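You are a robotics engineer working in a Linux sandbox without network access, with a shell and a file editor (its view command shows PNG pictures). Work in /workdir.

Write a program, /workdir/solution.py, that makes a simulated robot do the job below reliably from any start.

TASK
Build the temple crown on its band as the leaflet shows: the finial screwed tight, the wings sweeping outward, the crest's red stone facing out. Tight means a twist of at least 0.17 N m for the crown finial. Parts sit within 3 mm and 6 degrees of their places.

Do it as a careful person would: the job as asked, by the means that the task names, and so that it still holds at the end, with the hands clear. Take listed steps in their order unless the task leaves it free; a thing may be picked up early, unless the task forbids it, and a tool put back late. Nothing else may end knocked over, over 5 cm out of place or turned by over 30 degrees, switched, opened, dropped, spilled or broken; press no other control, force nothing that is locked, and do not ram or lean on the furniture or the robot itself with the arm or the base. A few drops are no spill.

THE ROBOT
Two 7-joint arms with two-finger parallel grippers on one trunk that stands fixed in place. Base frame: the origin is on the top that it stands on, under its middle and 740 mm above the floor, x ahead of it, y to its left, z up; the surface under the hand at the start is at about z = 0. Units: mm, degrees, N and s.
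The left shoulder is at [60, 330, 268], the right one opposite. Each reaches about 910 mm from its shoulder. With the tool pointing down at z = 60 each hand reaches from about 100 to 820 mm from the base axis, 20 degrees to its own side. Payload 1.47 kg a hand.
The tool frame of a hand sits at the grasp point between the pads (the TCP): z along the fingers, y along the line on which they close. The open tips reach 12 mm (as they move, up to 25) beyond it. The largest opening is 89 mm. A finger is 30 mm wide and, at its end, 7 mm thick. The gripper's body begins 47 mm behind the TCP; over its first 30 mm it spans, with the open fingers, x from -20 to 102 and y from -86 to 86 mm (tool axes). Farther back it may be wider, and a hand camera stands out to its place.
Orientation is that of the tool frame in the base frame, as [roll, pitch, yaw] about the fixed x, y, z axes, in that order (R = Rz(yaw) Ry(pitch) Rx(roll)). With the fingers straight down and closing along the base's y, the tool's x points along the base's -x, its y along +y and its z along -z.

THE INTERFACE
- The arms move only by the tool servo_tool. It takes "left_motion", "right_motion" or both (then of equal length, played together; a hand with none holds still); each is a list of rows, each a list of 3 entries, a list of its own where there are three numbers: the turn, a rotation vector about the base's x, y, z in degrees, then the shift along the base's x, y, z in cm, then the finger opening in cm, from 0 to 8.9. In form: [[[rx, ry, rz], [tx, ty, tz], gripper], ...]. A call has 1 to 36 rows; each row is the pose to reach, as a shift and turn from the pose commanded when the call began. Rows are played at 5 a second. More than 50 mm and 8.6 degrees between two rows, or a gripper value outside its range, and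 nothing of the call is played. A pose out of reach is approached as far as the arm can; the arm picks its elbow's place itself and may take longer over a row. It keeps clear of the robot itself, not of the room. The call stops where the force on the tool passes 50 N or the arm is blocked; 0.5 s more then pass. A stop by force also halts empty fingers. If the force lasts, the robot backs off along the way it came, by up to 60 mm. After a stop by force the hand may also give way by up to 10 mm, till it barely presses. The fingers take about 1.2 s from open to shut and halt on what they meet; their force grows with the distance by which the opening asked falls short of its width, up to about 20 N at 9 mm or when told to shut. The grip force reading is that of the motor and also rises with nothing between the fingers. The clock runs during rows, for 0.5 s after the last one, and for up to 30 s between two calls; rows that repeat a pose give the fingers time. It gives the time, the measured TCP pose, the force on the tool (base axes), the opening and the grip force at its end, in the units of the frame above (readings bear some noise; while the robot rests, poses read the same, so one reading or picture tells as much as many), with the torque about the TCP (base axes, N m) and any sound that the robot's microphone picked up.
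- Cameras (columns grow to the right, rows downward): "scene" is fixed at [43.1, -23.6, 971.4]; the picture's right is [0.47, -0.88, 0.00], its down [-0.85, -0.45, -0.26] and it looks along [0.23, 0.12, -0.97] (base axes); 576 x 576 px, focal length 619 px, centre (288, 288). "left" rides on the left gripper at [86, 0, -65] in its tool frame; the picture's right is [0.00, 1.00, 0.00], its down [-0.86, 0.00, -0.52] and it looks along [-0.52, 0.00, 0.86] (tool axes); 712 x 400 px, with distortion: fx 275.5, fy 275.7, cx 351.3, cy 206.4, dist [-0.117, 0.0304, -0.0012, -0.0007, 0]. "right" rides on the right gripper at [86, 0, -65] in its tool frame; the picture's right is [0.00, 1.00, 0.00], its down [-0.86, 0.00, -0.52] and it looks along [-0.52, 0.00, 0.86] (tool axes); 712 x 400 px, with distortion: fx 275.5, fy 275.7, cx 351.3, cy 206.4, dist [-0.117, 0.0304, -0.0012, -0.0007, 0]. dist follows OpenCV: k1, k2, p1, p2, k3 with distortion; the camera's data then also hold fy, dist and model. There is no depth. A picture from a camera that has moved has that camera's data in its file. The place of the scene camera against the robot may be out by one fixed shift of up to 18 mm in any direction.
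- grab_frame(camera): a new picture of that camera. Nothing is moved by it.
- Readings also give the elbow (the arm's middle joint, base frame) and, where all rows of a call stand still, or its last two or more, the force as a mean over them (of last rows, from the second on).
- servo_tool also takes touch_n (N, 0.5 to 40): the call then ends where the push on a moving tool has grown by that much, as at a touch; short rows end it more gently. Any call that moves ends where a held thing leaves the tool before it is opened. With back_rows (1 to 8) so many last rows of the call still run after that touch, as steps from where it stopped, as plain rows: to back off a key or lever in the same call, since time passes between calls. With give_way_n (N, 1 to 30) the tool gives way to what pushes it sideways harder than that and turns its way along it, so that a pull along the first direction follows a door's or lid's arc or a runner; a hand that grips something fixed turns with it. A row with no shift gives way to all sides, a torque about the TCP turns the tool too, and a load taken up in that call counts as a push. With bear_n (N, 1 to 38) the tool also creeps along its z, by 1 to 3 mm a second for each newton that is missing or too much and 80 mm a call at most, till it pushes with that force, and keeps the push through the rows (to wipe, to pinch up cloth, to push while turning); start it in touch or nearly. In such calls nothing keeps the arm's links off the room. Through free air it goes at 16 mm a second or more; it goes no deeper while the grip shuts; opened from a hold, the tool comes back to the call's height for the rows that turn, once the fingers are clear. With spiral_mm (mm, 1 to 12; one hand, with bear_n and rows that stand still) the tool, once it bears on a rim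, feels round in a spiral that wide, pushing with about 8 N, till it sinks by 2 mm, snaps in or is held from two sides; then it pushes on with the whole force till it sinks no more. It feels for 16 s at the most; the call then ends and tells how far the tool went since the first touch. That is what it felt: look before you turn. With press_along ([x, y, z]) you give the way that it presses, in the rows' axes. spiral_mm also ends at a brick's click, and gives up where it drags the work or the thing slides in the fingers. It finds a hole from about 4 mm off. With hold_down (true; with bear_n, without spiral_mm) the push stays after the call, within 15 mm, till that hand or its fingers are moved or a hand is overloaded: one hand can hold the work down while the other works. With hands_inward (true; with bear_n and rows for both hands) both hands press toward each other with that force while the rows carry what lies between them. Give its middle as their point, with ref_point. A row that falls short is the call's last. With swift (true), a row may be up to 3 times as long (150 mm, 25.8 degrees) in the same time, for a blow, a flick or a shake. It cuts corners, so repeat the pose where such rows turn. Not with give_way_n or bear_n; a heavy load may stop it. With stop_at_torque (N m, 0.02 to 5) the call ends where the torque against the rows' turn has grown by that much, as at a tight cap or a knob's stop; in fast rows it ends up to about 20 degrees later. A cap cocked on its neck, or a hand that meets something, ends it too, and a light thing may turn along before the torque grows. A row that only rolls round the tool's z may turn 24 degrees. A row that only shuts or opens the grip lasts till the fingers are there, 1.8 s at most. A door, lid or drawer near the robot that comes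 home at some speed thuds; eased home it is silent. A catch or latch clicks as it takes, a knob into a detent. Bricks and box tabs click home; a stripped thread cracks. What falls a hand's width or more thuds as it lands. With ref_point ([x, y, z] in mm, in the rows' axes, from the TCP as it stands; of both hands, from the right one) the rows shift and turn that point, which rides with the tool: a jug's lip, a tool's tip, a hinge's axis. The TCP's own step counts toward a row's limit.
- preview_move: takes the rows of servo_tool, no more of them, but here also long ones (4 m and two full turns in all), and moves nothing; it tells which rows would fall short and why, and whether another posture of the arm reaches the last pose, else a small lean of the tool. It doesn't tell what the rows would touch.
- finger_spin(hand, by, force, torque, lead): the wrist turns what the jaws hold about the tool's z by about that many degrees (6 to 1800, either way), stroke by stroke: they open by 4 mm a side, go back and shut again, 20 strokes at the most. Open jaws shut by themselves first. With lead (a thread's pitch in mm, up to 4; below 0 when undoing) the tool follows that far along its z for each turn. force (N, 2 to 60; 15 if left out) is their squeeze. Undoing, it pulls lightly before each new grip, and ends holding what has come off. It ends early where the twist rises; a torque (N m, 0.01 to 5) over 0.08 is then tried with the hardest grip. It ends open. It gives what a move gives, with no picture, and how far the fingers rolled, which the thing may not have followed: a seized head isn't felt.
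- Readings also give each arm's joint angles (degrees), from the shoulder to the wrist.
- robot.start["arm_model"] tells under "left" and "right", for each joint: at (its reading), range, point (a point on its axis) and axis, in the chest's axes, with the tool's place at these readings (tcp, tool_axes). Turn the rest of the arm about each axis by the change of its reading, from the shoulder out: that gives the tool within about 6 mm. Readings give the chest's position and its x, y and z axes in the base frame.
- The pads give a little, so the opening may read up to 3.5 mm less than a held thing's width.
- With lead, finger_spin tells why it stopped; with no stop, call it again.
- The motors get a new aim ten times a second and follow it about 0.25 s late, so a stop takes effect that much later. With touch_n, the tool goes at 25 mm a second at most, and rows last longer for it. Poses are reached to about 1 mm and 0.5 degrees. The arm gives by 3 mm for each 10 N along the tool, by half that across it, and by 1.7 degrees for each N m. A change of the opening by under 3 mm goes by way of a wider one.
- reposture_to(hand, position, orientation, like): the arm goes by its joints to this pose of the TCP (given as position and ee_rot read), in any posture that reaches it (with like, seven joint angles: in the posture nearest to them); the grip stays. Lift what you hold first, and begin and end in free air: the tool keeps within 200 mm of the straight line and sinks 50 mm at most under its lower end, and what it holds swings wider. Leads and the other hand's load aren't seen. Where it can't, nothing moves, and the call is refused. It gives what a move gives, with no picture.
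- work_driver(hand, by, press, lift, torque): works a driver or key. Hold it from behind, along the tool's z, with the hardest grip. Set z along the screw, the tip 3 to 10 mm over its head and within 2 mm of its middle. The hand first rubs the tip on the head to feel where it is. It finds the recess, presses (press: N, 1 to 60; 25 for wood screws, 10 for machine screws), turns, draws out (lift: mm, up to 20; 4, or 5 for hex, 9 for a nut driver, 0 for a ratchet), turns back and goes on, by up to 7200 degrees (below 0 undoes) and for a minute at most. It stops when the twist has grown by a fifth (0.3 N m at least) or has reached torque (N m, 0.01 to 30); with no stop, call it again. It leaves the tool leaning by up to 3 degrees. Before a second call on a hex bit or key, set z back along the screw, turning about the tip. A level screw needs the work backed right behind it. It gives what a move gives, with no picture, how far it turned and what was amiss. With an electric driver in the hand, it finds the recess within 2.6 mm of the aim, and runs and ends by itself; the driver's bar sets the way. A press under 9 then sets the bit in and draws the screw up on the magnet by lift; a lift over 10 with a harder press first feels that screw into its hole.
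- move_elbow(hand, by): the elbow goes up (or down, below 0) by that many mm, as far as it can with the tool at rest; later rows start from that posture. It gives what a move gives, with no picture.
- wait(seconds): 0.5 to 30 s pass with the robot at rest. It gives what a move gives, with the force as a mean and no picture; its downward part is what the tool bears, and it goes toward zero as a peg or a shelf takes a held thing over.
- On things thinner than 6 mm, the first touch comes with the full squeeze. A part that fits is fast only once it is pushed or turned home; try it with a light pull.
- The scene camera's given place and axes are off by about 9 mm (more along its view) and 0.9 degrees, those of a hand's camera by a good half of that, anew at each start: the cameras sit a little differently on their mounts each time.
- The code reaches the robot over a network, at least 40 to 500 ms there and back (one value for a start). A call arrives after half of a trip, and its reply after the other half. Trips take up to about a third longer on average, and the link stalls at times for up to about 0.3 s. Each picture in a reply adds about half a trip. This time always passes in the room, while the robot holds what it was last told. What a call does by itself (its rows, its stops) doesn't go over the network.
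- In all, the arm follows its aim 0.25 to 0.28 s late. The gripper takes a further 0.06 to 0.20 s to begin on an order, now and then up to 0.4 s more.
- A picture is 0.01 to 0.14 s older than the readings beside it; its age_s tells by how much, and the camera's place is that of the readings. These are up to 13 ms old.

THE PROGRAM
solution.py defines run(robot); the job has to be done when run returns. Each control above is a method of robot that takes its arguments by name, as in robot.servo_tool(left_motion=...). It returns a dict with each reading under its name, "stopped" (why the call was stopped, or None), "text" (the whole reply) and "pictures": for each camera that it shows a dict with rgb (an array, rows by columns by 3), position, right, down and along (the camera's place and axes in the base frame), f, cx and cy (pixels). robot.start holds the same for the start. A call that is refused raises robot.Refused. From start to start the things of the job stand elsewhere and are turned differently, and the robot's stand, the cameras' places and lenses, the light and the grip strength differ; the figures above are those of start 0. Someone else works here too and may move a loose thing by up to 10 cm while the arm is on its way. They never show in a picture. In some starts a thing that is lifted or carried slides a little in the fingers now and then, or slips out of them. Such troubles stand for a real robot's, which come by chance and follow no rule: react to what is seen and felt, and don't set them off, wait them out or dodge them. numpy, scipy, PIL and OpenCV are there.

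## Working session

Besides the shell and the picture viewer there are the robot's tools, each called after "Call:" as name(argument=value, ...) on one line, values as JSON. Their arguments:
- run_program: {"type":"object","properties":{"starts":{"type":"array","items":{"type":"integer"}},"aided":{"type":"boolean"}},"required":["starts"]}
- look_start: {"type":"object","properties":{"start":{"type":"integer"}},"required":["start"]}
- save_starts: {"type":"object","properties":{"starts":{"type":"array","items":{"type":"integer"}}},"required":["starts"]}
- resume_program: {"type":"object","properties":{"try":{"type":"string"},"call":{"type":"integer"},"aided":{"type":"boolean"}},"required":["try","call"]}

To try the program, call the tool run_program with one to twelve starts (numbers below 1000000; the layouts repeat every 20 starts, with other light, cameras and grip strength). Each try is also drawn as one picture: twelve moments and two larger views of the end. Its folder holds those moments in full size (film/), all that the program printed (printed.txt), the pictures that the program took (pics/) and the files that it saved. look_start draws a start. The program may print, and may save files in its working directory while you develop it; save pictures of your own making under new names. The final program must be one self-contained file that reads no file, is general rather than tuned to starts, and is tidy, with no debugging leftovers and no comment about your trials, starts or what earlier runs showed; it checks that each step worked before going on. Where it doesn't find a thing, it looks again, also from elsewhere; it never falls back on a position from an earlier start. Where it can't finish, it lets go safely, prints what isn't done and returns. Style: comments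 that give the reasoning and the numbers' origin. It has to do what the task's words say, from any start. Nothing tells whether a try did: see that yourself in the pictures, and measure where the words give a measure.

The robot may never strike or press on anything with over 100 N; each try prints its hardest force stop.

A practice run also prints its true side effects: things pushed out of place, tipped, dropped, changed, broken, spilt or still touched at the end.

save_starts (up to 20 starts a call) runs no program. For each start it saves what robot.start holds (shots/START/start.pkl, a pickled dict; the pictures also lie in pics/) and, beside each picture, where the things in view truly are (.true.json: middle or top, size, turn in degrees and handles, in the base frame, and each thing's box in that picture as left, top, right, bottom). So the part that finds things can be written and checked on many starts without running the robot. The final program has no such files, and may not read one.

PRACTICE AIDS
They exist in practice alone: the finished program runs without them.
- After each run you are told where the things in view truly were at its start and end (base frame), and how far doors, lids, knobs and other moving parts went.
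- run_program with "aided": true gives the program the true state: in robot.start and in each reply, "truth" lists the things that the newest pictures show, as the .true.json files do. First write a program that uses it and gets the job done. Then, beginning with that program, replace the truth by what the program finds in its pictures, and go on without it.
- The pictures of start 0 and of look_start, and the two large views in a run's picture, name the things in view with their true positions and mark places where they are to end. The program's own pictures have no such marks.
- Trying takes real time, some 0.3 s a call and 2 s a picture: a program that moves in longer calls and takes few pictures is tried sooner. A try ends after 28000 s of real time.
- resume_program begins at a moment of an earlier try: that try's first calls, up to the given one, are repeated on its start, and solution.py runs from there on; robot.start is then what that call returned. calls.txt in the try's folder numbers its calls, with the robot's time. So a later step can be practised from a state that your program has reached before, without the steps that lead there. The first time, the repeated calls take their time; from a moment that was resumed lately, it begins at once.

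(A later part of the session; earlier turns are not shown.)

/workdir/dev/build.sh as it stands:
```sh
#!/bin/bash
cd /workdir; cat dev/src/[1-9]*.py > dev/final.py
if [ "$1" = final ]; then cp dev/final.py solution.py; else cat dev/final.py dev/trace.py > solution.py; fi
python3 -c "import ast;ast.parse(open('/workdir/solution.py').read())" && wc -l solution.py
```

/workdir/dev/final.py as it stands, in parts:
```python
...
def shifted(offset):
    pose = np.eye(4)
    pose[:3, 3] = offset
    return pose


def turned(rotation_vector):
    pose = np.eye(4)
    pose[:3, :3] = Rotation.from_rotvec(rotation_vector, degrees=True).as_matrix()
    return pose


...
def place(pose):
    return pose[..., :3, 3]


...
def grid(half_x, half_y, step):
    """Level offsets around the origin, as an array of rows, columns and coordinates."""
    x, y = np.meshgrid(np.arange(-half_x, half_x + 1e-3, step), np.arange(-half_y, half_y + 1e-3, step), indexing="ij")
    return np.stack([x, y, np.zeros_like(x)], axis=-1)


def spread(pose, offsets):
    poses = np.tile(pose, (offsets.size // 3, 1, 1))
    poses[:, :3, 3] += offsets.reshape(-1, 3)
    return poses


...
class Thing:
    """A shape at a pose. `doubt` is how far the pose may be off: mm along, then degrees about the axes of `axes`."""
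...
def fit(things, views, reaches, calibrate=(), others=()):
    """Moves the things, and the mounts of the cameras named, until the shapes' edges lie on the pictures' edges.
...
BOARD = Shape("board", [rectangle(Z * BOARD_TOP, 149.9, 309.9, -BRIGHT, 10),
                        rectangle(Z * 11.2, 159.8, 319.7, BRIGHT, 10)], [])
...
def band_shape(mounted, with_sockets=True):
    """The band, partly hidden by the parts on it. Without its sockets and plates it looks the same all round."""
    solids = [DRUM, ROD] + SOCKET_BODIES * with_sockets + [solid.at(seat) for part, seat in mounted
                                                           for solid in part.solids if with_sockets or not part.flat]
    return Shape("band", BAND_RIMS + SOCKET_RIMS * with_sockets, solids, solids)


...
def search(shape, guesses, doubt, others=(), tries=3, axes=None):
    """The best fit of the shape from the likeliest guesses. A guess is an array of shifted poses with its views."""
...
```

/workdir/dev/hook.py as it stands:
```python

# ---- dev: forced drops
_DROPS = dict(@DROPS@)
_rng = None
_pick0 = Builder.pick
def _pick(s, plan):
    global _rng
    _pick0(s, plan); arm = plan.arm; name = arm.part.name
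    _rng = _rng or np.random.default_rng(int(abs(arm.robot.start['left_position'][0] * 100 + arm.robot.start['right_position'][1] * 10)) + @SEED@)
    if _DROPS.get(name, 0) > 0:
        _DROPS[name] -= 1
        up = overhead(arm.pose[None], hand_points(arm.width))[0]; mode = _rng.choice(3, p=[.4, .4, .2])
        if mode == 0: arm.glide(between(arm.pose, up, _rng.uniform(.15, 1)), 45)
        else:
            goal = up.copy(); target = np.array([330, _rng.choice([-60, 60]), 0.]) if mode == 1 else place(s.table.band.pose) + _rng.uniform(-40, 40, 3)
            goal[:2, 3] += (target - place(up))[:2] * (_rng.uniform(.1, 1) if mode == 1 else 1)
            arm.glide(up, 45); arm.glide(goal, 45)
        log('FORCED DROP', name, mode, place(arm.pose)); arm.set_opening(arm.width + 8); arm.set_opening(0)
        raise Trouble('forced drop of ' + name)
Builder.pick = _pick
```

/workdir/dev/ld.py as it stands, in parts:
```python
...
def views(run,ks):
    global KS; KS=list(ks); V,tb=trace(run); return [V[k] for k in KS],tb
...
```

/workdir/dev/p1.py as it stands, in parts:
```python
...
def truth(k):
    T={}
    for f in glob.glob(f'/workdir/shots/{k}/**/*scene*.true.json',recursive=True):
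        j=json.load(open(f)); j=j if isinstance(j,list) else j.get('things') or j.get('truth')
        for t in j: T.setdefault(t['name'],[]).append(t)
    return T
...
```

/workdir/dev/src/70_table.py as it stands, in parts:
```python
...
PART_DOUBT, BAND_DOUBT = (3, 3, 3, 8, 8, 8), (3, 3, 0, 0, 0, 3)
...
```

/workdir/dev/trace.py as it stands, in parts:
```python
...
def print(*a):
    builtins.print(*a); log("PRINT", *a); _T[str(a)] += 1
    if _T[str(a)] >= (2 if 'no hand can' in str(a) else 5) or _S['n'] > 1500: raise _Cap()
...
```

```bash
cd /workdir; cat dev/src/80_job*; cat dev/trace.py; cat dev/lg; cat dev/sub.py; cat dev/drop.sh
```

```text
# --------------------------------------------------------------------------- the job

TRIES = 12  # for each step
FINGER_ROOM = 6  # a part is laid down even if the fingers touch while it is still this high
TIGHT = 0.25  # N m: the 0.17 asked for, and a margin for the wrist sensor's noise of about 0.05

Plan = collections.namedtuple("Plan", "score arm thing spin grips grip")


def persist(action, tries):
    """Calls the action with the number of the try until it meets no trouble. False if it always does."""
    for number in range(tries):
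        try:
            action(number)
            return True
        except Trouble as trouble:
            print(f"Trouble: {trouble}")
    return False


def backed(tool, distance):
    """The tool's pose after it has slid upward in the plane of its pads."""
    return shifted(unit(Z - tool[:3, 1] * tool[2, 1]) * distance) @ tool


class Builder:
    """Carries the parts to their seats."""

    def __init__(self, robot):
        self.arms = left, right = Arm(robot, "left"), Arm(robot, "right")
        left.partner, right.partner = right, left
        self.table = Table(robot, (right, left))

    def options(self, arm, thing, grips, goals):
        """A plan for each of the grips with which the arm can pick the thing up and bring it to one of the goals."""
        spins, solids, floors = thing.shape.spins, self.table.solids(without=thing), self.table.floors()

        def merits(tools, usable, *openings):
            # The hand comes from above, so its fingers must be within 30 degrees of level with each other.
            usable = usable & (np.abs(tools[..., 2, 1]) < 0.5)
            result = np.full(usable.shape, -np.inf)
            result[usable] = arm.merit(tools[usable], hand_points(*openings), solids, floors)
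            return result - 8 * np.abs(tools[..., 2, 1])

        picks, places = thing.pose @ spins[None] @ grips.poses[:, None], goals[None] @ grips.poses[:, None]
        downward = places[..., 2, 2] < -0.2
        at_pick = merits(picks, (picks[..., 2, 2] < -0.4) & downward.any(axis=1)[:, None], grips.approach, grips.width)
        at_goal = merits(places, downward & np.isfinite(at_pick.max(axis=1))[:, None], grips.width)
        scores = at_pick.max(axis=1) + at_goal.max(axis=1) - grips.costs
        return [Plan(scores[k], arm, thing, spins[np.argmax(at_pick[k])], grips, grips.poses[k])
                for k in np.flatnonzero(np.isfinite(scores))]

    def plan(self, things, goals):
        """The best way to get one of the things to one of the goals with one grip; None if there is none."""
        part = things[0].shape
        for choice in (part.grips, part.pinches) * bool(len(goals)):
            plans = [plan for arm, thing, grips in itertools.product(self.arms, things, choice)
                     for plan in self.options(arm, thing, grips, goals)]
            if plans:
                return max(plans, key=lambda plan: plan.score)
        return None

    def pick(self, plan):
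        _, arm, thing, spin, grips, grip = plan
        part, table = thing.shape, self.table
        tool = thing.pose @ spin @ grip
        lift = moved(thing.pose, part.points)[:, 2].max() + 8 - moved(tool, hand_points(grips.width))[:, 2].min()
        arm.travel(raised(backed(tool, 12), lift), table.surroundings())
        # It may have been moved since it was last seen.
        seen = Thing(part, thing.pose, (2, 2, 0.1, 0.3, 0.3, 2))
        fit([seen], [arm.look()], (4, 3, 2, 1.5), others=table.things(without=thing))
        if seen.support < (0.25 if part.flat else FOUND):
            raise Trouble(f"the {part.name} is no longer where it was")
        tool = seen.pose @ spin @ grip
        arm.set_opening(grips.approach)
        arm.settle(raised(backed(tool, 12), lift))
        arm.play(straight(arm.pose, backed(tool, 12), 10) + [backed(tool, 6)], touch_n=6)
        if not arm.stopped:
            arm.settle(backed(tool, 4))
            arm.glide(tool, touch_n=6)
        if place(arm.pose)[2] > place(tool)[2] + 3:
            arm.missed.append(tool)
            raise Trouble(f"the hand met something on its way down to the {part.name}")
        arm.settle(tool, 0.4)
        arm.part, arm.grips, arm.held = part, grips, inverse(arm.pose) @ seen.pose @ spin
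        arm.held[1, 3] = inverse(grip)[1, 3]  # the fingers centre it
        arm.set_opening(0)
        if not (arm.holds() and -4 < arm.width - grips.width < 3):  # the pads give by up to 3.5 mm
            self.release(arm)
            raise Trouble(f"the fingers did not close properly on the {part.name}")
        table.loose.remove(thing)
        table.vacated = [thing.middle]
        arm.glide(raised(arm.pose, 25), 6)
        if arm.stopped or not arm.holds():
            raise Trouble(f"the {part.name} did not come up with the hand")

    def measure_hold(self, arm, views):
        """Finds the part between the fingers. It can only have slid and swivelled in the plane of the pads."""
        part, tool = arm.part, arm.pose
        pads = tool @ shifted(Z * (fingertip(arm.grips.width) - 8))
        slides = grid(24, 24, 2)[..., [0, 2, 1]] @ tool[:3, :3].T
        guesses = [(spread(nudged(tool @ arm.held, pads, np.r_[0, 0, 0, Y * swivel]), slides), views)
                   for swivel in range(-63, 64, 7)]
        play = 4 if arm.grips in part.pinches else 1  # a pinch holds it in no set way
        slid = search(part, guesses, (3, 0.5 * play, 3, play, 5, play), tries=6, axes=pads)
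        # The pick gave its place more exactly than a search can, so it has slid only if that fits clearly better.
        seen = Thing(part, tool @ arm.held, np.array([0.4, 0.2, 0.4, 0.5, 1.5, 0.5]) * play, pads)
        fit([seen], views, (3, 2, 1.5))
        if seen.support < 0.85 * slid.support:
            seen = slid
        if seen.support < 0.3:
            raise Trouble(f"the {part.name} does not show clearly in the hand")
        if part is FAN:
            follow_tab(seen, views)
        arm.held = inverse(tool) @ seen.pose

    def show(self, arm, goals, turn):
        """A hand's own camera cannot tell depth and sees some plates edge-on, so the other hand's camera looks too."""
        part, around, toward = arm.part, self.table.surroundings(), arm.partner.outward
        arm.partner.park(around)
        # The part is held as at a goal, but turned for the other hand to see past the fingers, or between them.
        goal = max(goals, key=lambda goal: -(goal @ inverse(arm.held))[2, 2] - abs((goal @ inverse(arm.held))[2, 1]))
        heading = 90 * (arm.grips.width == PLATE) - heading_of((goal @ inverse(arm.held))[:3, 1])
        posture = turned(Z * heading) @ shifted(-place(goal)) @ goal @ shifted(-Z * 20)
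        ways = np.array(list(itertools.product((60, 0, 120), (0, 180), (0, 25, -25))))
        poses = np.array([shifted([330, -y * toward, 250]) @ turned(Z * (side + skew)) @ posture
                          for y, side, skew in ways])
        tools = poses @ inverse(arm.held)
        merits = (arm.merit(tools, hand_points(arm.width), around) + 4 * tools[:, 1, 2] * toward
                  - np.abs(ways[:, 2]) / 25 - np.arange(len(ways)) / 20)
        views = []
        while not views and np.isfinite(merits.max()) and arm.holds():
            best = np.argmax(merits)
            merits[np.all(ways[:, :2] == ways[best, :2], axis=1)] = -np.inf
            arm.travel(tools[best], around)
            heading = 90 * toward + ways[best, 2] + turn
            views = arm.partner.look_at(moved(poses[best], Z * 20)[0], heading, -45, 200, around)
        if views and arm.grips.width > PLATE:
            views.append(arm.look())
        arm.partner.park(around)
        if not views or not arm.holds():
            raise Trouble(f"the {part.name} is not to be seen in the hand")
        self.measure_hold(arm, views)

    def bring(self, arm, goals, height, turn=0):
        """Brings the held part to a height above the goal that suits its real hold best. Returns that goal's number."""
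        table = self.table
        self.show(arm, goals, turn)
        tools = goals @ inverse(arm.held)
        # A light touch of the fingers does no harm, since the part goes down by feel.
        merits = arm.merit(tools, hand_points(arm.width), table.solids(), table.floors(), slack=2.5)
        best = np.argmax(merits - 8 * np.abs(tools[:, 2, 1]))
        if not np.isfinite(merits[best]):
            raise Trouble(f"there is no room for the hand as it holds the {arm.part.name}")
        arm.travel(raised(tools[best], height), table.surroundings())
        return best

    def insert(self, arm, goal, depth):
        """Lowers the part to its goal by touch. For the last `depth` mm it runs in a slot or on the rod."""
        part, tool = arm.part, goal @ inverse(arm.held)

        def height():
            return place(arm.pose)[2] - place(tool)[2]

        arm.glide(raised(tool, depth + 4), 10, touch_n=5)
        if arm.stopped:
            raise Trouble(f"the {part.name} met something above its place")
        arm.settle(raised(tool, depth + 3))
        arm.glide(raised(tool, max(depth - 8, -4)), 2, touch_n=4)
        if depth and height() > depth - 2.2 and arm.holds():
            arm.rows(still(0, 2), bear_n=8, spiral_mm=3, press_along=[0, 0, -1])
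            if height() > depth - 2.8:
                raise Trouble(f"the {part.name} did not go in")
        if depth > 8 and height() > 0.5 and arm.holds():
            arm.glide(raised(arm.pose, -height() - 4), 4, touch_n=7)
        # A tier that the fingers keep just off its seat slides down the rod by itself.
        if not -3.3 < height() < (3 if part.flat else 10) or not arm.holds():
            raise Trouble(f"the {part.name} did not come to rest at its place")

    def release(self, arm):
        arm.part = None
        arm.set_opening(arm.grips.release)
        arm.glide(backed(arm.pose, 30), 10, touch_n=8)

    def seat(self, arm, seats):
        """Puts the held part on the band, in one of the equivalent seats."""
        table = self.table
        depth = (SOCKET_TOP if arm.part.flat else ROD_TOP) - seats[0, 2, 3]
        for turn in (0, 20, -20):
            try:
                best = self.bring(arm, table.band.pose @ seats, depth + 25, turn)
                if not table.refit_band([arm.look()], arm.load_solids()) and not turn:
                    table.find_band(table.overviews())
                    raise Trouble("the band did not show where it had been")
                self.insert(arm, table.band.pose @ seats[best], depth)
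                return self.release(arm)
            except Trouble:
                if turn < 0 or not arm.holds():
                    raise

    def put_down(self, arm, rests):
        rest = rests[self.bring(arm, rests, 40)]
        if arm.part.in_holder(rest):
            self.insert(arm, rest, HOLDER.high[2])
        else:
            arm.glide(raised(arm.pose, -45 - FINGER_ROOM), 4, touch_n=4)
        self.release(arm)

    def tighten(self, finial):
        """Screws the finial down from straight above, with the fingers centred on the rod. Returns the arm."""
        table, grips = self.table, FINIAL.grips[0]
        tools = raised(table.band.pose, place(finial.pose)[2]) @ all_round(24, grips.poses[0])
        points, solids = hand_points(grips.approach), table.solids(without=finial)
        table.park()
        # The wrist needs room to roll both ways.
        merits = [arm.merit(tools, points, solids) - np.abs(arm.chain.solve(tools)[0][:, 6]) / 30 for arm in self.arms]
        which, best = np.unravel_index(np.argmax(merits), np.shape(merits))
        arm, tool = self.arms[which], tools[best]
        arm.travel(raised(tool, 60), table.surroundings())
        if not table.refit_band([arm.look()], finial.solids()):
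            raise Trouble("the band is no longer where it was")
        tool[:2, 3] = place(table.band.pose)[:2]
        arm.set_opening(grips.approach)
        arm.glide(raised(tool, 3), 10, touch_n=5)
        if arm.stopped:
            raise Trouble("the hand met something on its way down to the finial")
        arm.settle(tool)
        for _ in range(6):  # one call lasts for about a third of the thread
            arm.call("finger_spin", hand=arm.side, by=1800, force=15, torque=TIGHT, lead=THREAD_PITCH)
            if arm.stopped:
                break
        tight = "torque asked for" in str(arm.stopped)
        arm.set_opening(grips.approach)
        arm.glide(raised(arm.pose, 45), 10, touch_n=8)
        if not tight:
            raise Trouble("the finial did not come tight")
        return arm

    def check_seat(self, arm):
        """Looks at the part just put on the band, and lists it as loose there."""
        table = self.table
        part, _ = STEPS[len(table.mounted)]
        views = table.orbit(arm, place(table.band.pose) + Z * 70)
        thing = table.find_at_seat(views) if table.refit_band(views) else None
        if thing is None:
            raise Trouble(f"the {part.name} is not to be seen on the band")
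        table.loose = [other for other in table.loose if apart(other.pose, thing.pose)[0] > 15] + [thing]

    def seated(self, part, seat, above=0):
        """The loose thing that is within 2.5 mm and 5 degrees of the seat, or up to so much higher; else None."""
        for thing in self.table.loose:
            offset = inverse(self.table.band.pose @ seat) @ thing.pose
            distance = np.linalg.norm(place(offset) - Z * np.clip(offset[2, 3], 0, above))
            angle = np.linalg.norm(turn_of(offset)) if part.flat else angle_between(offset[:3, 2], Z)
            if thing.shape is part and distance < 2.5 and angle < 5:
                return thing
        return None

    def step(self, part, seat):
        """One try at a step, from what the table was last seen to hold."""
        table, thread = self.table, THREAD_LENGTH * (part is FINIAL)
        if not self.seated(part, seat, 1.2 * thread):
            things = [thing for thing in table.loose if thing.shape is part]
            if not things:
                raise Trouble(f"the {part.name} is not to be seen")
            table.park()
            if len(table.loose) + len(table.mounted) == len(STEPS):
                table.scenes = table.scenes[:1] + [table.glance()]
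            seats = raised(seat, thread) @ (all_round(2) if part is FAN else part.spins)  # the fan has no front
            plan = self.plan(things, table.band.pose @ seats)
            if plan is None:
                self.detour(things, table.band.pose @ seats)
                raise Trouble(f"the {part.name} had to be put down for a new grip")
            self.pick(plan)
            self.seat(plan.arm, seats)
            self.check_seat(plan.arm)
        if thread and (finial := self.seated(part, seat, 1.2 * thread)):
            self.check_seat(self.tighten(finial))
        thing = self.seated(part, seat)
        if thing is None:
            raise Trouble(f"the {part.name} is not at its place")
        table.loose.remove(thing)
        table.mounted.append((part, seat))
        table.band.shape = band_shape(table.mounted)
        for arm in self.arms:
            arm.missed.clear()

    def detour(self, things, goals):
        """No one grip takes the part from where it is to its seat, so it goes to a rest that brings it nearer."""
        part = things[0].shape
        for rests, room in zip(self.table.rests(part), (0, FINGER_ROOM)):
            rests = np.reshape([raised(rest, room) @ spin for rest in rests if self.plan([Thing(part, rest)], goals)
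                                for spin in part.spins], (-1, 4, 4))
            if plan := self.plan(things, rests):
                self.pick(plan)
                return self.put_down(plan.arm, rests)
            goals = np.vstack([goals, rests])
        for arm in self.arms:
            arm.missed.clear()
        raise Trouble(f"no hand can get the {part.name} to its place")

    def let_go(self, arm):
        """Puts the held part down, standing if possible, and failing that by touch alone on a free spot."""
        part, table = arm.part, self.table
        for rests in table.rests(part):
            if arm.holds() and len(rests):
                persist(lambda _: self.put_down(arm, np.vstack([rest @ part.spins for rest in rests])), 1)
        if arm.holds():
            spot = min(table.free_spots(), key=lambda spot: np.linalg.norm(spot - arm.shoulder))
            tool = shifted(spot) @ pointing(heading_of(spot - arm.shoulder), 0)
            arm.travel(raised(tool, 120), table.surroundings())
            arm.glide(tool, 5, touch_n=4)
            self.release(arm)

    def clear_hands(self):
        for arm in self.arms:
            if arm.holds():
                self.let_go(arm)
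            arm.part = None
        for arm in self.arms:
            arm.park(self.table.surroundings())
            arm.set_opening(FULL_OPENING)

    def mount(self, part, seat):
        """Tries the step until it is done. After any trouble, nothing is taken to be where it was."""

        def attempt(number):
            if number or not self.table.mounted:
                self.clear_hands()
                self.table.survey()
            self.step(part, seat)

        return persist(attempt, TRIES)


def run(robot):
    builder = Builder(robot)
    for part, seat in STEPS:
        if not builder.mount(part, seat):
            break
    if not persist(lambda _: builder.clear_hands(), 3):
        print("Not done: the hands are not clear")
    undone = [part.name for part, _ in STEPS[len(builder.table.mounted):]]
    print("Not done: " + ", ".join(undone) if undone else "The crown is built.")


# ---- dev tracing
import pickle, builtins, time, traceback
np.set_printoptions(precision=1, suppress=True, linewidth=220)
_LOG = open("log.txt", "w"); _S = dict(truth={}, n=0, clock=0, views=[])
def log(*a): builtins.print("%3d %5.0f %4.0f" % (_S['n'], _S['clock'], time.process_time()), *a, file=_LOG, flush=True)
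class _Cap(BaseException): pass
_T = collections.Counter()
def print(*a):
    builtins.print(*a); log("PRINT", *a); _T[str(a)] += 1
    if _T[str(a)] >= (2 if 'no hand can' in str(a) else 5) or _S['n'] > 1500: raise _Cap()
_N = {'large tier': 'large crown tier', 'medium tier': 'medium crown tier', 'small tier': 'small crown tier', 'finial': 'crown finial', 'fan': 'round crown fan', 'wing': 'crown wing', 'crest': 'leaf crest', 'band': 'bedded crown band'}
def _desc(t):
    c = moved(t.pose, t.shape.middle if t.shape.name != 'band' else Z * 85)[0]; s = "%s %s tilt %.0f yaw %.0f sup %.2f" % (t.shape.name, c, angle_between(t.pose[:3, 2], Z), heading_of(t.pose[:3, 0]), t.support)
    tr = _S['truth'].get(_N.get(t.shape.name))
    if tr:
        q = min(tr, key=lambda q: np.linalg.norm(q['centre'] - c)); s += " | err %s true tilt %s yaw %s" % (c - q['centre'], q.get('tilt', 0), q['yaw'])
    return s
def _wrap(cls, name, after=None, before=None):
    f = getattr(cls, name)
    def g(self, *a, **k):
        if before: before(self, *a, **k)
        try: r = f(self, *a, **k)
        except Trouble as e:
            if not getattr(e, 'said', 0): e.said = 1; log("TROUBLE in", name, e)
            raise
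        if after: after(self, r, *a, **k)
        return r
    setattr(cls, name, g)
class _Robot:
    def __init__(s, r): s.r = r; s.start = r.start; s.Refused = r.Refused; s.note(r.start)
    def note(s, rep):
        T = {}
        for t in rep.get('truth') or []: T.setdefault(t['name'], []).append(t)
        _S['truth'].update(T); _S['clock'] = rep.get('clock', _S['clock'])
    def __getattr__(s, name):
        def f(**k):
            try: rep = getattr(s.r, name)(**k)
            except s.Refused as e: log('    REFUSED', name, str(e)[:200], {a: np.array(b) for a, b in k.items() if 'motion' not in a}); raise
            _S['n'] += 1; s.note(rep); tx = rep['text']
            opts = {a: b for a, b in k.items() if 'motion' not in a and a not in ('position', 'orientation', 'like', 'hand')}
            if name == 'preview_move':
                if 'short' in tx: log('    preview', tx[:200])
            elif name == 'reposture_to' and not rep['stopped']:
                d = np.array(rep[k['hand'] + '_joint angles']) - k['like']
                if np.abs(d[[1, 3, 5]]).max() > 12 or abs(d[6]) > 40: log('    POSTURE', k['hand'], np.array(k['like']).round(), 'got', rep[k['hand'] + '_joint angles'], np.array(k['position']))
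            elif name not in ('grab_frame', 'move_elbow'):
                h = k.get('hand') or ('left' if 'left_motion' in k else 'right')
                extra = [l.replace('the force on the tool changed by as much as was asked; the commanded pose is now the measured one', 'touch') for l in tx.splitlines() if not l.startswith(('left_', 'right_', 'clock', 'chest', 'truth')) and l.strip() and 'joints allow' not in l]
                if rep['stopped'] or name == 'finger_spin' or 'spiral_mm' in k or any(w in tx for w in ('reach', 'sound', 'heard', 'short')):
                    log("   ", name, h, opts, np.array(rep[h + '_position']), 'w', rep[h + '_width'], 'F', rep[h + '_contact_force'], '|', ' / '.join(extra)[:420])
            return rep
        return f
def _keep(arm, v):
    if v is not None and not hasattr(v, 'k'):
        v.k = len(_S['views']); _S['views'].append(dict({k: x for k, x in v.picture.items() if k != 'rgb'}, jpg=cv2.imencode('.png', v.picture['rgb'])[1], side=arm.side, tool=v.tool, width=arm.width, hiders=[(s.low, s.high, s.cylinder, s.frame) for s in v.hiders], n=_S['n'], truth=dict(_S['truth']), held=(arm.part.name, arm.held.copy(), arm.grips.width) if arm.part else None, other=(arm.partner.part.name, arm.partner.held.copy(), arm.partner.pose) if arm.partner.part else None))
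_wrap(Arm, 'look', _keep)
_wrap(Arm, 'look_at', lambda s, r, *a: not r and log('no view', s.side, a[:4]))
_wrap(Arm, 'travel', None)
_wrap(Arm, 'route', lambda s, r, goal, solids: len(r) != 1 and log('    route', len(r), s.side, place(s.pose), place(goal), s.reading('joint angles').round(), s.chain.solve(goal[None])[0][0].round()))
_wrap(Table, 'find_band', lambda s, r, v: log(_desc(s.band), 'board', place(s.board.pose), '%.2f' % s.board.support, [np.r_[place(a.mount_error), turn_of(a.mount_error)] for a in s.arms]))
_wrap(Table, 'find_parts', lambda s, r, v: [log('  found', _desc(t)) for t in s.loose], lambda s, v: log('find_parts views', [x.k for x in v]))
_wrap(Table, 'refit_band', lambda s, r, v, *a: log('  refit', r, [x.k for x in v], _desc(s.band)))
_wrap(Table, 'find_at_seat', lambda s, r, v: log('  at seat', r and (_desc(r), 'off', place(inverse(s.band.pose @ STEPS[len(s.mounted)][1]) @ r.pose))))
def _plan(s, r, things, goals):
    part = things[0].shape
    if traceback.extract_stack(limit=3)[0].name == '<listcomp>' or things[0] not in s.table.loose: return
    if r is None: return log('PLAN none', part.name)
    sc, arm, t, spin, G, g = r; T = t.pose @ spin @ g
    log('PLAN', part.name, arm.side, '%.1f w%.0f' % (sc, G.width), 'grip', place(g), 'z', g[:3, 2].round(2).tolist(), 'x', g[:3, 0].round(2).tolist(), 'tool', place(T), 'heading %.0f' % heading_of(T[:3, 0]), arm.chain.solve(T[None])[0][0].round())
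_wrap(Builder, 'plan', _plan)
_wrap(Builder, 'pick', lambda s, r, p: log('  picked w', p.arm.width, p.arm.reading('grasp_force'), 'view', len(_S['views']) - 1))
def _mh(s, r, arm, v):
    d = arm.held @ inverse(_S['held']); t = Thing(arm.part, arm.pose @ arm.held); t.support = _S['last'].support
    log('  held views', [x.k for x in v], 'w', arm.width, 'kept sup %.2f' % _S['fit'].support, 'foot moved', place(arm.held) - place(_S['held']), 'turn', turn_of(d), _desc(t))
_wrap(Builder, 'measure_hold', _mh, lambda s, arm, v: _S.update(held=arm.held.copy()))
_search = search
def search(*a, **k):
    r = _search(*a, **k)
    if a[0] is FAN_TAB: log('    tab %.2f' % r.support, r.exposed)
    else: _S['last'] = r
    return r
_fit = fit
def fit(things, views, *a, **k):
    _fit(things, views, *a, **k)
    if traceback.extract_stack(limit=2)[0].name == 'measure_hold': _S['fit'] = things[0]
    if traceback.extract_stack(limit=2)[0].name == 'pick': log('  hover', _desc(things[0]))
_wrap(Builder, 'insert', lambda s, r, arm, goal, depth: log('  inserted off', place(arm.pose @ arm.held) - place(goal), 'F', arm.reading('contact_force'), arm.reading('joint angles').round()))
for _n in ('seat', 'show', 'let_go', 'clear_hands', 'tighten', 'put_down', 'detour', 'bring', 'check_seat', 'step'): _wrap(Builder, _n)
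_wrap(Table, 'changed_spots', lambda s, r, t: log('  changed spots', np.array(r)[:, :2].round().tolist() if r else []))
_wrap(Table, 'best_fit', lambda s, r, part, g, views, tries=6: tries > 6 and log('  tumbled', [x.k for x in views], _desc(r)))
_glance = Table.glance
def _g(s):
    v = _glance(s); _S.setdefault('scenes', []).append(dict({k: x for k, x in v.picture.items() if k != 'rgb'}, jpg=cv2.imencode('.png', v.picture['rgb'])[1], n=_S['n'], truth=dict(_S['truth']))); return v
Table.glance = _g
_run = run
def run(robot):
    _init = Builder.__init__
    def init(s, r): _init(s, r); _S['b'] = s
    Builder.__init__ = init
    try: _run(_Robot(robot))
    except _Cap: builtins.print('DEV CAP')
    except Exception as e: log(traceback.format_exc()); builtins.print("CRASH", repr(e))
    finally:
        b = _S['b']; pickle.dump(dict(views=_S['views'], scenes=_S.get('scenes'), mounts={a.side: a.mount_error for a in b.arms}, band=b.table.band and b.table.band.pose, board=b.table.board and b.table.board.pose), open('trace.pkl', 'wb')); log('END')
#!/bin/bash
cut -c1-${W:-230} /workdir/runs/$1/log.txt | grep -v "${V:-  found\|refit True\|touch_n.*| .*touch}"
def sub(f,a,b):
    import glob
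    p=glob.glob('/workdir/dev/src/'+f+'*')[0] if not f.startswith('/') else f; s=open(p).read(); assert s.count(a)==1,(f,s.count(a),a); open(p,'w').write(s.replace(a,b))
#!/bin/bash
# usage: drop.sh "{'finial':1}" seed
cd /workdir; dev/build.sh >/dev/null; sed "s/@DROPS@/$1/; s/@SEED@/${2:-0}/" dev/hook.py >> solution.py; python3 -c "import ast;ast.parse(open('/workdir/solution.py').read())" && echo built
```

```bash
cd /workdir; cat dev/ld.py dev/off.py dev/h6.py | head -150; ls runs | tail -30; ls dev
```

```text
exec(open('/workdir/dev/off.py').read().replace("for p in d['views']:\n","for k,p in enumerate(d['views']):\n        if k not in KS: V.append(None); continue\n"))
def views(run,ks):
    global KS; KS=list(ks); V,tb=trace(run); return [V[k] for k in KS],tb
def tumble(tb,part,spot,near): return tb.best_fit(part,tb.rested(part,part.tumbled(),tb.around(np.array([*spot,25.]),24)),near,60)
# offline helpers
import pickle,glob,time,sys
for f in sorted(glob.glob('/workdir/dev/src/[1-9]*.py')): exec(compile(open(f).read(),f,'exec'))
np.set_printoptions(precision=2,suppress=True,linewidth=200)
class FA:
    def __init__(s,side): s.side=side; s.mount_error=np.eye(4)
def mkview(p,a,tool,w): return View(p,a,tool,[s.at(tool) for s in PALM[:2]+finger_solids(w)])
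def load(run):
    d=pickle.load(open(run+'/data.pkl','rb')); A={h:FA(h) for h in('left','right')}
    V=[mkview(p,A[p['side']],shifted(-p.get('bias',np.zeros(3)))@p['tool'],p['width']) for p in d['views']]
    T={}
    for t in d['truth']: T.setdefault(t['name'],[]).append(t)
    for n,t in d['start'].items():
        if len(T.get(n,[]))<len(t): T[n]=t
    return V,A,T
def draw(v,things,box=None,sc=3,reach=2,others=(),size=None):
    im=cv2.resize(v.picture['rgb'],None,fx=sc,fy=sc,interpolation=cv2.INTER_CUBIC)
    for t in things:
        P,r,o,f=match_edges(t,v,reach,others)
        for u,oo,ff in zip(v.project(P),o,f):
            c=(0,255,0) if ff>.3 and abs(oo)<.7 else (255,255,0) if ff>.3 else (0,128,255)
            cv2.circle(im,tuple(((u+.5)*sc*16-8).astype(int)),14,c,-1,cv2.LINE_AA,4)
    if box is not None:
        c,half=box; u=v.project(np.array(c,float)); d=np.linalg.norm(c-place(v.camera)); h=int(half*275/d*sc)
        im=cv2.getRectSubPix(im,(2*h,2*h),tuple(((u+.5)*sc).astype(float)))
        im=cv2.resize(im,(size or 400,)*2,interpolation=cv2.INTER_AREA if 2*h>(size or 400) else cv2.INTER_CUBIC)
    return im[::-1,::-1]
def save(n,ims,cols):
    ims=list(ims)
    while len(ims)%cols: ims.append(ims[0]*0)
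    cv2.imwrite(f'/workdir/view/{n}.png',np.vstack([np.hstack(ims[i:i+cols]) for i in range(0,len(ims),cols)])[:,:,::-1])
RUNS=[r for r in sorted(glob.glob('/workdir/runs/01[01]_start*')) if not r.endswith('t5')]
def cal(a): return np.r_[place(a.mount_error),turn_of(a.mount_error)]

def calibrated(run):
    V,A,T=load(run); t=T['bedded crown band'][0]; b=T['red work board'][0]
    band=Thing(BAND,shifted([*t['centre'][:2],0])@turned(Z*t['yaw']),(3,3,0,0,0,3)); board=Thing(BOARD,shifted([*b['centre'][:2],0]),(3,3,0,0,0,1))
    fit([band,board],V,(12,8,5,3,2,1.5,1.5),list(A.values())); return V,A,T,band,board
def old(run,name,A):
    p=pickle.load(open(f'/workdir/runs/{run}/{name}.pkl','rb'))
    if 'tools' in p:
        Ts={}
        for h,(t,R) in p['tools'].items(): M=shifted(t); M[:3,:3]=R; Ts[h]=M
        h=min(Ts,key=lambda h:np.linalg.norm(place(Ts[h]@CAMERA_MOUNT)-p['position'])); v=mkview(p,A[h],Ts[h],p['widths'][h]); v.tools=Ts; return v
    C=shifted(p['position']); C[:3,:3]=Rotation.from_matrix(np.array([p['right'],p['down'],p['along']]).T).as_matrix()
    return lambda h: mkview(p,A[h],C@inverse(CAMERA_MOUNT),89)
def rect(v,o,ex,ey,w,h,res):
    u,vv=np.meshgrid(np.arange(-w/2,w/2,1/res),np.arange(h/2,-h/2,-1/res))
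    uv=v.project(np.array(o)+u[...,None]*np.array(ex)+vv[...,None]*np.array(ey)).astype('f4')
    return cv2.remap(v.picture['rgb'],uv[...,0],uv[...,1],cv2.INTER_CUBIC)
def gridim(im,w,h,res,step=10):
    im=im.copy()
    for u in np.arange(-(w//2//step)*step,w/2,step):
        for v in np.arange(-(h//2//step)*step,h/2,step):
            cv2.drawMarker(im,(int(round((u+w/2)*res)),int(round((h/2-v)*res))),(0,255,255) if u and v else (0,255,0),cv2.MARKER_CROSS,5)
    return im

def cal13():
    D={}; C=pickle.load(open('/workdir/dev/cal13.pkl','rb'))
    for r in C:
        V,A,T=load('/workdir/runs/'+r)
        for h in A: A[h].mount_error=C[r][h]
        D[r]=V,A,T
    return D
BAND=band_shape([]); ROUND_BAND=band_shape([],False)
NM={'large crown tier':LARGE,'medium crown tier':MEDIUM,'small crown tier':SMALL,'crown finial':FINIAL,'round crown fan':FAN,'crown wing':WING,'leaf crest':CREST}
def trace(run):
    d=pickle.load(open(f'/workdir/runs/{run}/trace.pkl','rb')); A={h:FA(h) for h in('left','right')}
    for h in A: A[h].mount_error=d['mounts'][h]; A[h].shoulder=np.array([60,330 if h=='left' else -330,268.]); A[h].column=column(52,0,330,*A[h].shoulder[:2])
    V=[]
    for p in d['views']:
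        p['rgb']=cv2.imdecode(p['jpg'],1); v=View(p,A[p['side']],p['tool'],[Solid(*h) for k,h in enumerate(p['hiders']) if not (run<'016' and k in (4,5))]); v.truth=p['truth']; V.append(v)
    tb=Table(None,list(A.values())); tb.board=Thing(BOARD,d['board']); tb.band=Thing(BAND,d['band']) if d['band'] is not None else None
    return V,tb
def tpose(t):
    p=NM[t['name']]; return shifted(t['centre'])@turned(Z*t['yaw'])@shifted(-p.middle)
exec(open('/workdir/dev/off.py').read())
import copy
H=pickle.load(open('/workdir/dev/hset.pkl','rb')); PN={p.name:(n,p) for n,p in NM.items()}
def mk(h):
    vs=[]
    for p in h['views']:
        a=FA(p['side']); a.mount_error=h['mounts'][p['side']]; p=dict(p,rgb=cv2.imdecode(p['jpg'],1)); vs.append(View(p,a,p['tool'],[Solid(*x) for x in p['hiders']]))
    return vs
def plain(part):
    q=copy.copy(part); q.edges=part.edges.copy(); q.edges[:,12:15]=0; return q
for h in H:
    name,held,tool=h['views'][0]['other']; n,part=PN[name]
    if part in (LARGE,MEDIUM,SMALL,FAN): continue
    vs=mk(h); tr=min(h['views'][-1]['truth'][n],key=lambda q:np.linalg.norm(q['centre']-place(tool)))
    if tr['centre'][2]<200: continue
    w=h['views'][-1]['held'][2] if h['views'][-1]['held'] else 4
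    pads=tool@shifted(Z*(fingertip(w)-8)); s='%s %3d %-6s w%2.0f'%(h['run'],h['k'],name,w)
    for q in (part,plain(part)):
        play=4 if part.flat and w>4 else 1
        slides = grid(24, 24, 2)[..., [0, 2, 1]] @ tool[:3, :3].T
        guesses = [(spread(nudged(tool @ held, pads, np.r_[0, 0, 0, Y * swivel]), slides), vs) for swivel in range(-63, 64, 7)]
        slid = search(q, guesses, (3, 0.5 * play, 3, play, 5, play), tries=6, axes=pads)
        fit([slid],vs,(3,2,1.5))
        seen = Thing(q, tool @ held, np.array([0.4, 0.2, 0.4, 0.5, 1.5, 0.5]) * play, pads); fit([seen], vs, (3, 2, 1.5))
        for t in (seen,slid): s+=' | %.2f %4.1f %3.0f'%(t.support,np.linalg.norm(t.middle-tr['centre']),angle_between(t.pose[:3,2],Z)-tr.get('tilt',0))
        s+=' |'
    print(s,flush=True)
018_start23
018_start4
018_start8
018_start9
019_start7
020_start0
020_start1
020_start5
020_start7
021_start0
021_start1
021_start5
021_start7
022_start0
022_start1
022_start5
022_start7
023_start0
023_start11
023_start16
023_start7
024_start0
024_start11
025_start11
026_start0
027_start0
028_start0
028_start11
028_start14
028_start15
ba.py
base.py
build.sh
cal.pkl
cal13.pkl
chk.py
drop.sh
e1.py
e2.py
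e3.py
e4.py
e5.py
e6.py
e7.py
f1.py
final.py
fl.pkl
fl.py
ft.py
h2.py
h4.py
h5.py
h6.py
hook.py
hset.pkl
hset.py
k1.py
ld.py
lg
m1.py
m2.py
m3.py
m4.py
m5.py
mk.py
mkstate.py
mkx.sh
off.py
p1.py
pr.py
s1.py
s2.py
s3.py
src
src_v0
src_v1
src_v2
src_v3
state.pkl
state.txt
sub.py
t1.py
trace.py
u0.py
v1.py
v10.py
v11.py
v2.py
v3.py
v4.py
v5.py
v6.py
v7.py
v8.py
v9.py
vis0.py
w.pkl
w1.py
w2.py
x1.py
x2.py
x3.py
x4.py
x5.py
```

```bash
cd /workdir; cat > dev/b1.py <<'E'
exec(open('/workdir/dev/ld.py').read())
import re
def shape(tone,mounted=(),ws=True):
    s=band_shape(list(mounted),ws); s.edges=s.edges.copy()
    g=np.all(np.isclose(s.edges[:,12:15],[-1.2,0.8,0.4]),axis=1)
    idx=np.flatnonzero(g)
    if tone=='either': s.edges[idx,12:15]=0
    if tone=='mix': s.edges[idx[::2],12:15]=0
    return s
for run in ['028_start0','028_start11','028_start14','028_start15','022_start1','022_start5','022_start7','023_start16']:
    V,tb=views(run,range(0,16)); tr=V[-1].truth['bedded crown band'][0]
    arms=tb.arms; M=[a.mount_error.copy() for a in arms]
    for tone in ('grey','either','mix'):
        for a in arms: a.mount_error=np.eye(4)
        ov=V[:6]
        def roughly(shape, middles, half, step):
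            return [search(shape, [(spread(shifted(middle), grid(half, half, step)), [view]) for middle in middles],(5, 5, 10, 0, 0, 1), tries=2) for view in ov]
        R=roughly(shape(tone,ws=False), grid(180, 300, 60).reshape(-1, 3) + place(tb.board.pose), 30, 3)
        s='%s %s'%(run,tone)+' '.join('%.2f/%.0f'%(r.support,np.linalg.norm(place(r.pose)[:2]-tr['centre'][:2])) for r in R)
        f=max(R,key=lambda r:r.support)
        band=Thing(f.shape,shifted(place(f.pose)*[1,1,0]),(15,15,0,0,0,1)); board=Thing(BOARD,shifted([4,-4,0])@tb.board.pose,(15,15,0,0,0,1))
        fit([band,board],V,(24,16,12,8,5,3,2),calibrate=arms)
        band=Thing(shape(tone),shifted(place(band.pose))@turned(Z*tr['yaw']),BAND_DOUBT)
        fit([band,board],V,(3,2,1.5,1.5),calibrate=arms)
        print(s,'| sup %.2f'%band.support,place(band.pose)[:2]-tr['centre'][:2],[(place(a.mount_error)-place(m)).round(1).tolist() for a,m in zip(arms,M)],flush=True)
E
timeout 550 python3 dev/b1.py
```

```text
028_start0 grey0.73/1 0.86/1 0.82/2 0.78/3 0.84/3 0.83/5 | sup 0.85 [ 0.01 -0.05] [[0.0, -0.0, -0.0], [-0.0, 0.0, 0.0]]
028_start0 either0.83/1 0.89/2 0.37/7 0.85/3 0.85/3 0.80/5 | sup 0.84 [ 0.01 -0.05] [[-0.0, -0.0, -0.1], [-0.0, -0.0, -0.0]]
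028_start0 mix0.76/1 0.85/1 0.47/6 0.81/3 0.84/3 0.81/5 | sup 0.84 [ 0.01 -0.05] [[-0.0, -0.0, -0.0], [-0.0, -0.0, -0.0]]
028_start11 grey0.26/18 0.61/7 0.67/5 0.67/8 0.38/10 0.21/6 | sup 0.74 [-0.08  0.04] [[-0.4, -0.1, 0.1], [-0.1, -0.4, 0.0]]
028_start11 either0.78/7 0.77/8 0.84/5 0.83/5 0.88/5 0.95/7 | sup 0.80 [-0.11  0.01] [[-0.4, -0.1, 0.0], [-0.1, -0.4, -0.1]]
028_start11 mix0.36/21 0.68/7 0.75/5 0.74/6 0.63/5 0.65/7 | sup 0.77 [-0.1   0.03] [[-0.4, -0.1, 0.0], [-0.1, -0.4, -0.0]]
028_start14 grey0.33/5 0.83/2 0.21/20 0.85/7 0.95/5 0.69/9 | sup 0.82 [-0.12  0.14] [[0.0, 0.0, 0.0], [0.0, 0.0, -0.0]]
028_start14 either0.32/66 0.55/7 0.30/23 0.46/8 0.28/9 0.46/4 | sup 0.82 [-0.11  0.14] [[0.0, -0.0, -0.1], [-0.0, -0.0, -0.0]]
028_start14 mix0.30/3 0.67/4 0.24/20 0.39/7 0.92/5 0.46/5 | sup 0.82 [-0.12  0.14] [[0.0, -0.0, -0.0], [-0.0, -0.0, -0.0]]
028_start15 grey0.18/12 0.58/4 0.64/4 0.64/1 0.35/15 0.32/11 | sup 0.72 [-0.05  0.02] [[-0.0, 0.0, 0.0], [-0.3, -0.6, 0.1]]
028_start15 either0.85/7 0.75/6 0.78/4 0.83/0 0.88/1 0.95/3 | sup 0.79 [-0.08  0.01] [[-0.0, -0.0, -0.0], [-0.3, -0.6, 0.0]]
028_start15 mix0.27/9 0.65/5 0.71/4 0.74/1 0.57/1 0.34/11 | sup 0.76 [-0.07  0.02] [[-0.0, -0.0, -0.0], [-0.3, -0.6, 0.0]]
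022_start1 grey0.76/3 0.81/3 0.96/5 0.74/5 0.84/3 0.91/4 | sup 0.83 [-0.14  0.09] [[0.0, -0.2, 0.1], [0.0, 0.0, -0.0]]
022_start1 either0.85/5 0.86/4 0.91/5 0.83/5 0.90/3 0.86/4 | sup 0.82 [-0.16  0.09] [[-0.0, -0.2, 0.1], [0.0, -0.0, -0.0]]
022_start1 mix0.79/4 0.81/4 0.93/5 0.78/5 0.86/3 0.88/4 | sup 0.83 [-0.15  0.09] [[0.0, -0.2, 0.1], [0.0, -0.0, -0.0]]
022_start5 grey0.78/4 0.82/4 0.87/5 0.61/2 0.79/4 0.80/6 | sup 0.82 [-0.01  0.22] [[0.0, -0.0, -0.0], [0.0, 0.0, 0.0]]
022_start5 either0.87/4 0.82/4 0.83/5 0.68/2 0.83/5 0.22/277 | sup 0.81 [-0.05  0.21] [[-0.0, -0.1, -0.0], [-0.0, 0.0, -0.0]]
022_start5 mix0.81/4 0.79/4 0.85/5 0.61/2 0.79/4 0.77/6 | sup 0.81 [-0.03  0.21] [[-0.0, -0.0, -0.0], [-0.0, 0.0, -0.0]]
022_start7 grey0.70/1 0.78/4 0.89/4 0.71/4 0.81/3 0.75/2 | sup 0.81 [-0.02  0.24] [[-0.0, -0.0, -0.0], [-0.0, -0.0, -0.0]]
022_start7 either0.74/4 0.82/5 0.83/4 0.74/6 0.53/6 0.07/277 | sup 0.79 [-0.03  0.25] [[0.0, -0.0, -0.0], [0.0, -0.1, -0.1]]
022_start7 mix0.70/3 0.77/5 0.86/4 0.71/6 0.43/1 0.43/4 | sup 0.80 [-0.02  0.25] [[0.0, 0.0, -0.0], [0.0, -0.1, -0.0]]
023_start16 grey0.81/2 0.92/3 0.73/5 0.73/4 0.88/4 0.72/5 | sup 0.83 [-0.05 -0.  ] [[0.0, 0.0, -0.0], [0.0, -0.0, 0.0]]
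023_start16 either0.83/2 0.49/2 0.62/5 0.85/2 0.88/3 0.81/6 | sup 0.82 [-0.05 -0.01] [[-0.0, -0.0, -0.0], [0.0, -0.0, -0.0]]
023_start16 mix0.81/2 0.57/3 0.60/5 0.78/3 0.87/4 0.76/5 | sup 0.82 [-0.05 -0.  ] [[-0.0, 0.0, -0.0], [0.0, -0.0, -0.0]]
```

```bash
cd /workdir; grep -h 'hover' runs/02[0-8]_*/log.txt | grep 'fan\|wing\|crest' | sed 's/.*hover \([a-z]*\).*sup \([0-9.]*\).*/\1 \2/' | sort -k2 | head -20 | tr '\n' ';'; echo;  grep -h 'refit' runs/02[0-8]_*/log.txt | sed 's/.*refit \([A-Za-z]*\).*sup \([0-9.]*\).*/\2 \1/' | sort | head -30 | tr '\n' ';'; W=200 dev/lg 028_start11 | tail -50
```

```text
wing 0.00;wing 0.00;wing 0.00;wing 0.00;wing 0.27;wing 0.47;fan 0.51;wing 0.51;wing 0.52;wing 0.58;wing 0.64;wing 0.66;wing 0.66;wing 0.67;crest 0.68;crest 0.71;crest 0.71;fan 0.71;wing 0.71;crest 0.72;
0.49 True;0.53 True;0.53 True;0.58 True;0.59 True;0.59 True;0.59 True;0.59 True;0.59 True;0.59 True;0.59 True;0.59 True;0.59 True;0.59 True;0.59 True;0.59 True;0.59 True;0.59 True;0.59 True;0.59 True;0.59 True;0.59 True;0.59 True;0.59 True;0.59 True;0.59 True;0.59 True;0.59 True;0.61 True;0.61 True;1285  2070  242 PLAN none crest
1285  2070  254 PLAN crest right 21.7 w38 grip [ 0.   9.  46.4] z [-0.0, -0.64, -0.77] x [0.0, 0.77, -0.64] tool [ 203.9 -249.9   58.9] heading 0 [ 16.  -5.  -0. 158.  11.  67.   8.]
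1285  2070  254     route 2 right [ 231.3 -769.4  289.7] [ 203.9 -250.   284.2] [-63.  -2.  -6. 109.   0.  73. -39.] [ 14. -29.  -0. 137.  10. 111.  14.]
1290  2093  254   hover crest [ 194.6 -250.    46.5] tilt 1 yaw -90 sup 0.71 | err [-0.4 -0.  -1.5] true tilt 0 yaw -90.0
1308  2112  254   picked w 38.8 27.5 view 181
1310  2116  254     route 2 left [229.2 769.9 289.9] [330.   27.3 313. ] [-65.  -2.  -4. 108.  -0.  73. -39.] [ 42. -34.  -8. 146.  45.  48.  99.]
1316  2124  255     route 2 left [329.9  27.8 313.2] [229.7 770.  290. ] [ 41. -34.  -7. 146.  45.  49.  99.] [-69.  -1.   0. 108.  -0.  73. -39.]
1318  2130  255   held views [182, 183] w 38.2 kept sup 0.30 foot moved [-1.5  0.6 -0.6] turn [-0.8 -6.4  0.6] crest [330.2 -62.9 273.3] tilt 6 yaw -180 sup 0.44 | err [ 0.2 -1.9 -0.7] true tilt 5 yaw
1328  2143  255     servo_tool right {'touch_n': 4} [ 279.3 -199.6   70.4] w 38.2 F [0.1, 0.4, 0.5] | stopped in row 5 (right hand): the force on the tool changed by as much as was asked; the commande
1329  2152  255     servo_tool right {'bear_n': 8, 'spiral_mm': 3, 'press_along': [0, 0, -1]} [ 278.9 -197.3   60.2] w 38.2 F [-1.1, -0.1, 1.6] | the right tool went since the first touch: [-0.3, 1.4,
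1330  2153  255     servo_tool right {'touch_n': 7} [ 279.1 -197.4   60.3] w 38.2 F [0.2, 0.1, 0.8] | stopped in row 2 (right hand): the force on the tool changed by as much as was asked; the commande
1330  2153  255   inserted off [-0.3  2.2  0.9] F [0.2 0.1 0.8] [ 20.   3.   2. 146.  14.  63.  12.]
1332  2156  255 TROUBLE in step the crest had to be put down for a new grip
1332  2156  255 PRINT Trouble: the crest had to be put down for a new grip
1334  2159  255     route 2 right [ 279.  -197.6  282.1] [ 229.9 -770.   290. ] [ 18. -18.   1. 126.  12. 102.  19.] [-69.  -1.  -0. 108.   0.  73. -39.]
1349  2179  256     route 2 right [ 204.3 -107.2  269.4] [ 229.9 -770.   290. ] [ 51. -46.  -2. 148.   9.  75. -82.] [-69.  -1.  -0. 108.   0.  73. -39.]
1362  2198  256     route 2 left [204.6 107.6 269.4] [229.7 770.  290. ] [ 52. -45.  -2. 148.   8.  75. -82.] [-69.  -1.   0. 108.  -0.  73. -39.]
1364  2202  257     route 2 right [ 231.4 -769.1  290. ] [ 215.8 -162.6  268.3] [-64.  -2.  -5. 108.  -0.  73. -39.] [ 43. -52.  -1. 151.   4.  81.  88.]
1375  2216  257     route 2 right [197.8 -49.  269.7] [  96.7 -104.3  268.3] [ 62. -28.   2. 136.   1.  77.  -1.] [ 85. -52.   1. 151.  -4.  81. -88.]
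1390  2233  257 find_parts views [184, 185, 186, 187, 188, 189, 190, 191, 192, 193, 194]
1390  2233  258   at seat None
1391  2239  262     route 2 right [ 232.5 -240.2  265.2] [ 229.9 -770.   290. ] [  28.  -60.   -0.  154.   -0.   86. -137.] [-69.  -1.  -0. 108.   0.  73. -39.]
1394  2243  265 PLAN crest right 16.0 w4 grip [-14.3  -0.   65.6] z [0.5, 0.0, -0.87] x [-0.87, 0.0, -0.5] tool [ 274.7 -184.8   78.2] heading 89 [ 48.  -6.   1. 152. -22.  60. -25.]
1394  2243  265     route 2 right [ 229.6 -770.7  290.5] [ 274.6 -184.8  273.1] [-63.  -1.  -6. 108.   0.  73. -39.] [ 50. -24.   1. 134. -18.  95. -36.]
1399  2252  265   hover crest [ 275.  -199.1   46.7] tilt 0 yaw -91 sup 0.68 | err [-0.  -0.1 -1.3] true tilt 0 yaw -91.0
1406  2262  265   picked w 3.4 25.5 view 195
1408  2265  266     route 2 left [228.  769.4 290.4] [330.   76.9 313.2] [-62.  -2.  -8. 108.   0.  73. -39.] [ 28. -39.  -8. 152.  56.  58.  82.]
1414  2273  266     route 2 left [329.9  76.6 313.3] [229.7 770.  290. ] [ 28. -39.  -9. 152.  56.  58.  83.] [-69.  -1.   0. 108.  -0.  73. -39.]
1416  2278  266   held views [196] w 3.4 kept sup 0.70 foot moved [-0.7 -0.   0.2] turn [ 0.  -0.4 -0. ] crest [330.3 -59.4 263.7] tilt 1 yaw 0 sup 0.75 | err [-0.7 -0.4 -1.3] true tilt 1 yaw 0.0
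1424  2289  266     servo_tool right {'touch_n': 7} [132.3 -87.6 112.7] w 3.4 F [-0.8, -0.2, 0.8] | stopped in row 3 (right hand): the force on the tool changed by as much as was asked; the commanded 
1424  2289  266   inserted off [-0.3  0.   0.1] F [-0.8 -0.2  0.8] [ 68.  -6.   5. 144.   0.  72.  -2.]
1438  2306  267     route 2 right [198.1 -49.  267.4] [  96.7 -104.3  268.4] [ 62. -28.   2. 136.   1.  77.  -1.] [ 85. -52.   1. 151.  -4.  81. -88.]
1443  2311  267   refit False [198, 199, 200] band [ 166.8 -111.8   85. ] tilt 0 yaw -105 sup 0.75 | err [-0.2  0.2 -0. ] true tilt 0 yaw -105.0
1443  2311  267 TROUBLE in check_seat the crest is not to be seen on the band
1443  2311  267 PRINT Trouble: the crest is not to be seen on the band
1445  2314  267     route 2 right [  95.8 -105.1  268.2] [ 229.9 -770.   290. ] [ 84. -52.   2. 151.  -4.  81. -88.] [-69.  -1.  -0. 108.   0.  73. -39.]
1461  2335  268     route 2 right [ 186.6 -131.3  270.1] [ 229.9 -770.   290. ] [  51.  -47.   -2.  148.    8.   83. -112.] [-69.  -1.  -0. 108.   0.  73. -39.]
1473  2353  268   refit False [201, 202, 203, 204, 205, 206] band [ 166.8 -111.8   85. ] tilt 0 yaw -105 sup 0.75 | err [-0.2  0.2 -0. ] true tilt 0 yaw -105.0
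1473  2353  271 TROUBLE in find_band the band is not to be seen
1473  2353  271 PRINT Trouble: the band is not to be seen
1474  2357  271     route 2 left [230.6  95.2 269.4] [229.7 770.  290. ] [ 50. -43.  -1. 148.   8.  69. -54.] [-69.  -1.   0. 108.  -0.  73. -39.]
1490  2379  272     route 2 right [229.2 -94.4 270. ] [ 229.9 -770.   290. ] [ 50. -44.  -1. 148.   7.  69. -53.] [-69.  -1.  -0. 108.   0.  73. -39.]
1502  2396  273   refit False [207, 208, 209, 210, 211, 212] band [ 166.8 -111.8   85. ] tilt 0 yaw -105 sup 0.75 | err [-0.2  0.2 -0. ] true tilt 0 yaw -105.0
1512  2410  277 no view left (array([ 167.1, -112.4,   70. ]), np.float64(-76.35607552695058), -5, np.int64(275))
1513  2412  278     route 2 left [  97.  -104.1  268.4] [ 289.1 -126.   272.3] [ 81.  -8.   6. 120.  -4.  68. -98.] [53. 20.  1. 84. 18. 93. 47.]
1524  2425  278     route 2 left [197.4 -48.5 268.8] [229.7 770.  290. ] [ 64. -17.   3. 128.   5.  65. 129.] [-69.  -1.   0. 108.  -0.  73. -39.]
1526  2430  278     route 2 right [ 231.  -769.5  289.8] [ 176.8 -152.1  268.4] [-64.  -1.  -4. 108.  -0.  73. -39.] [ 60. -52.   1. 150.  -3.  86. 137.]
1551  2458  282 TROUBLE in find_band the band does not show clearly
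1551  2458  282 PRINT Trouble: the band does not show clearly
1551  2458  283 END
```

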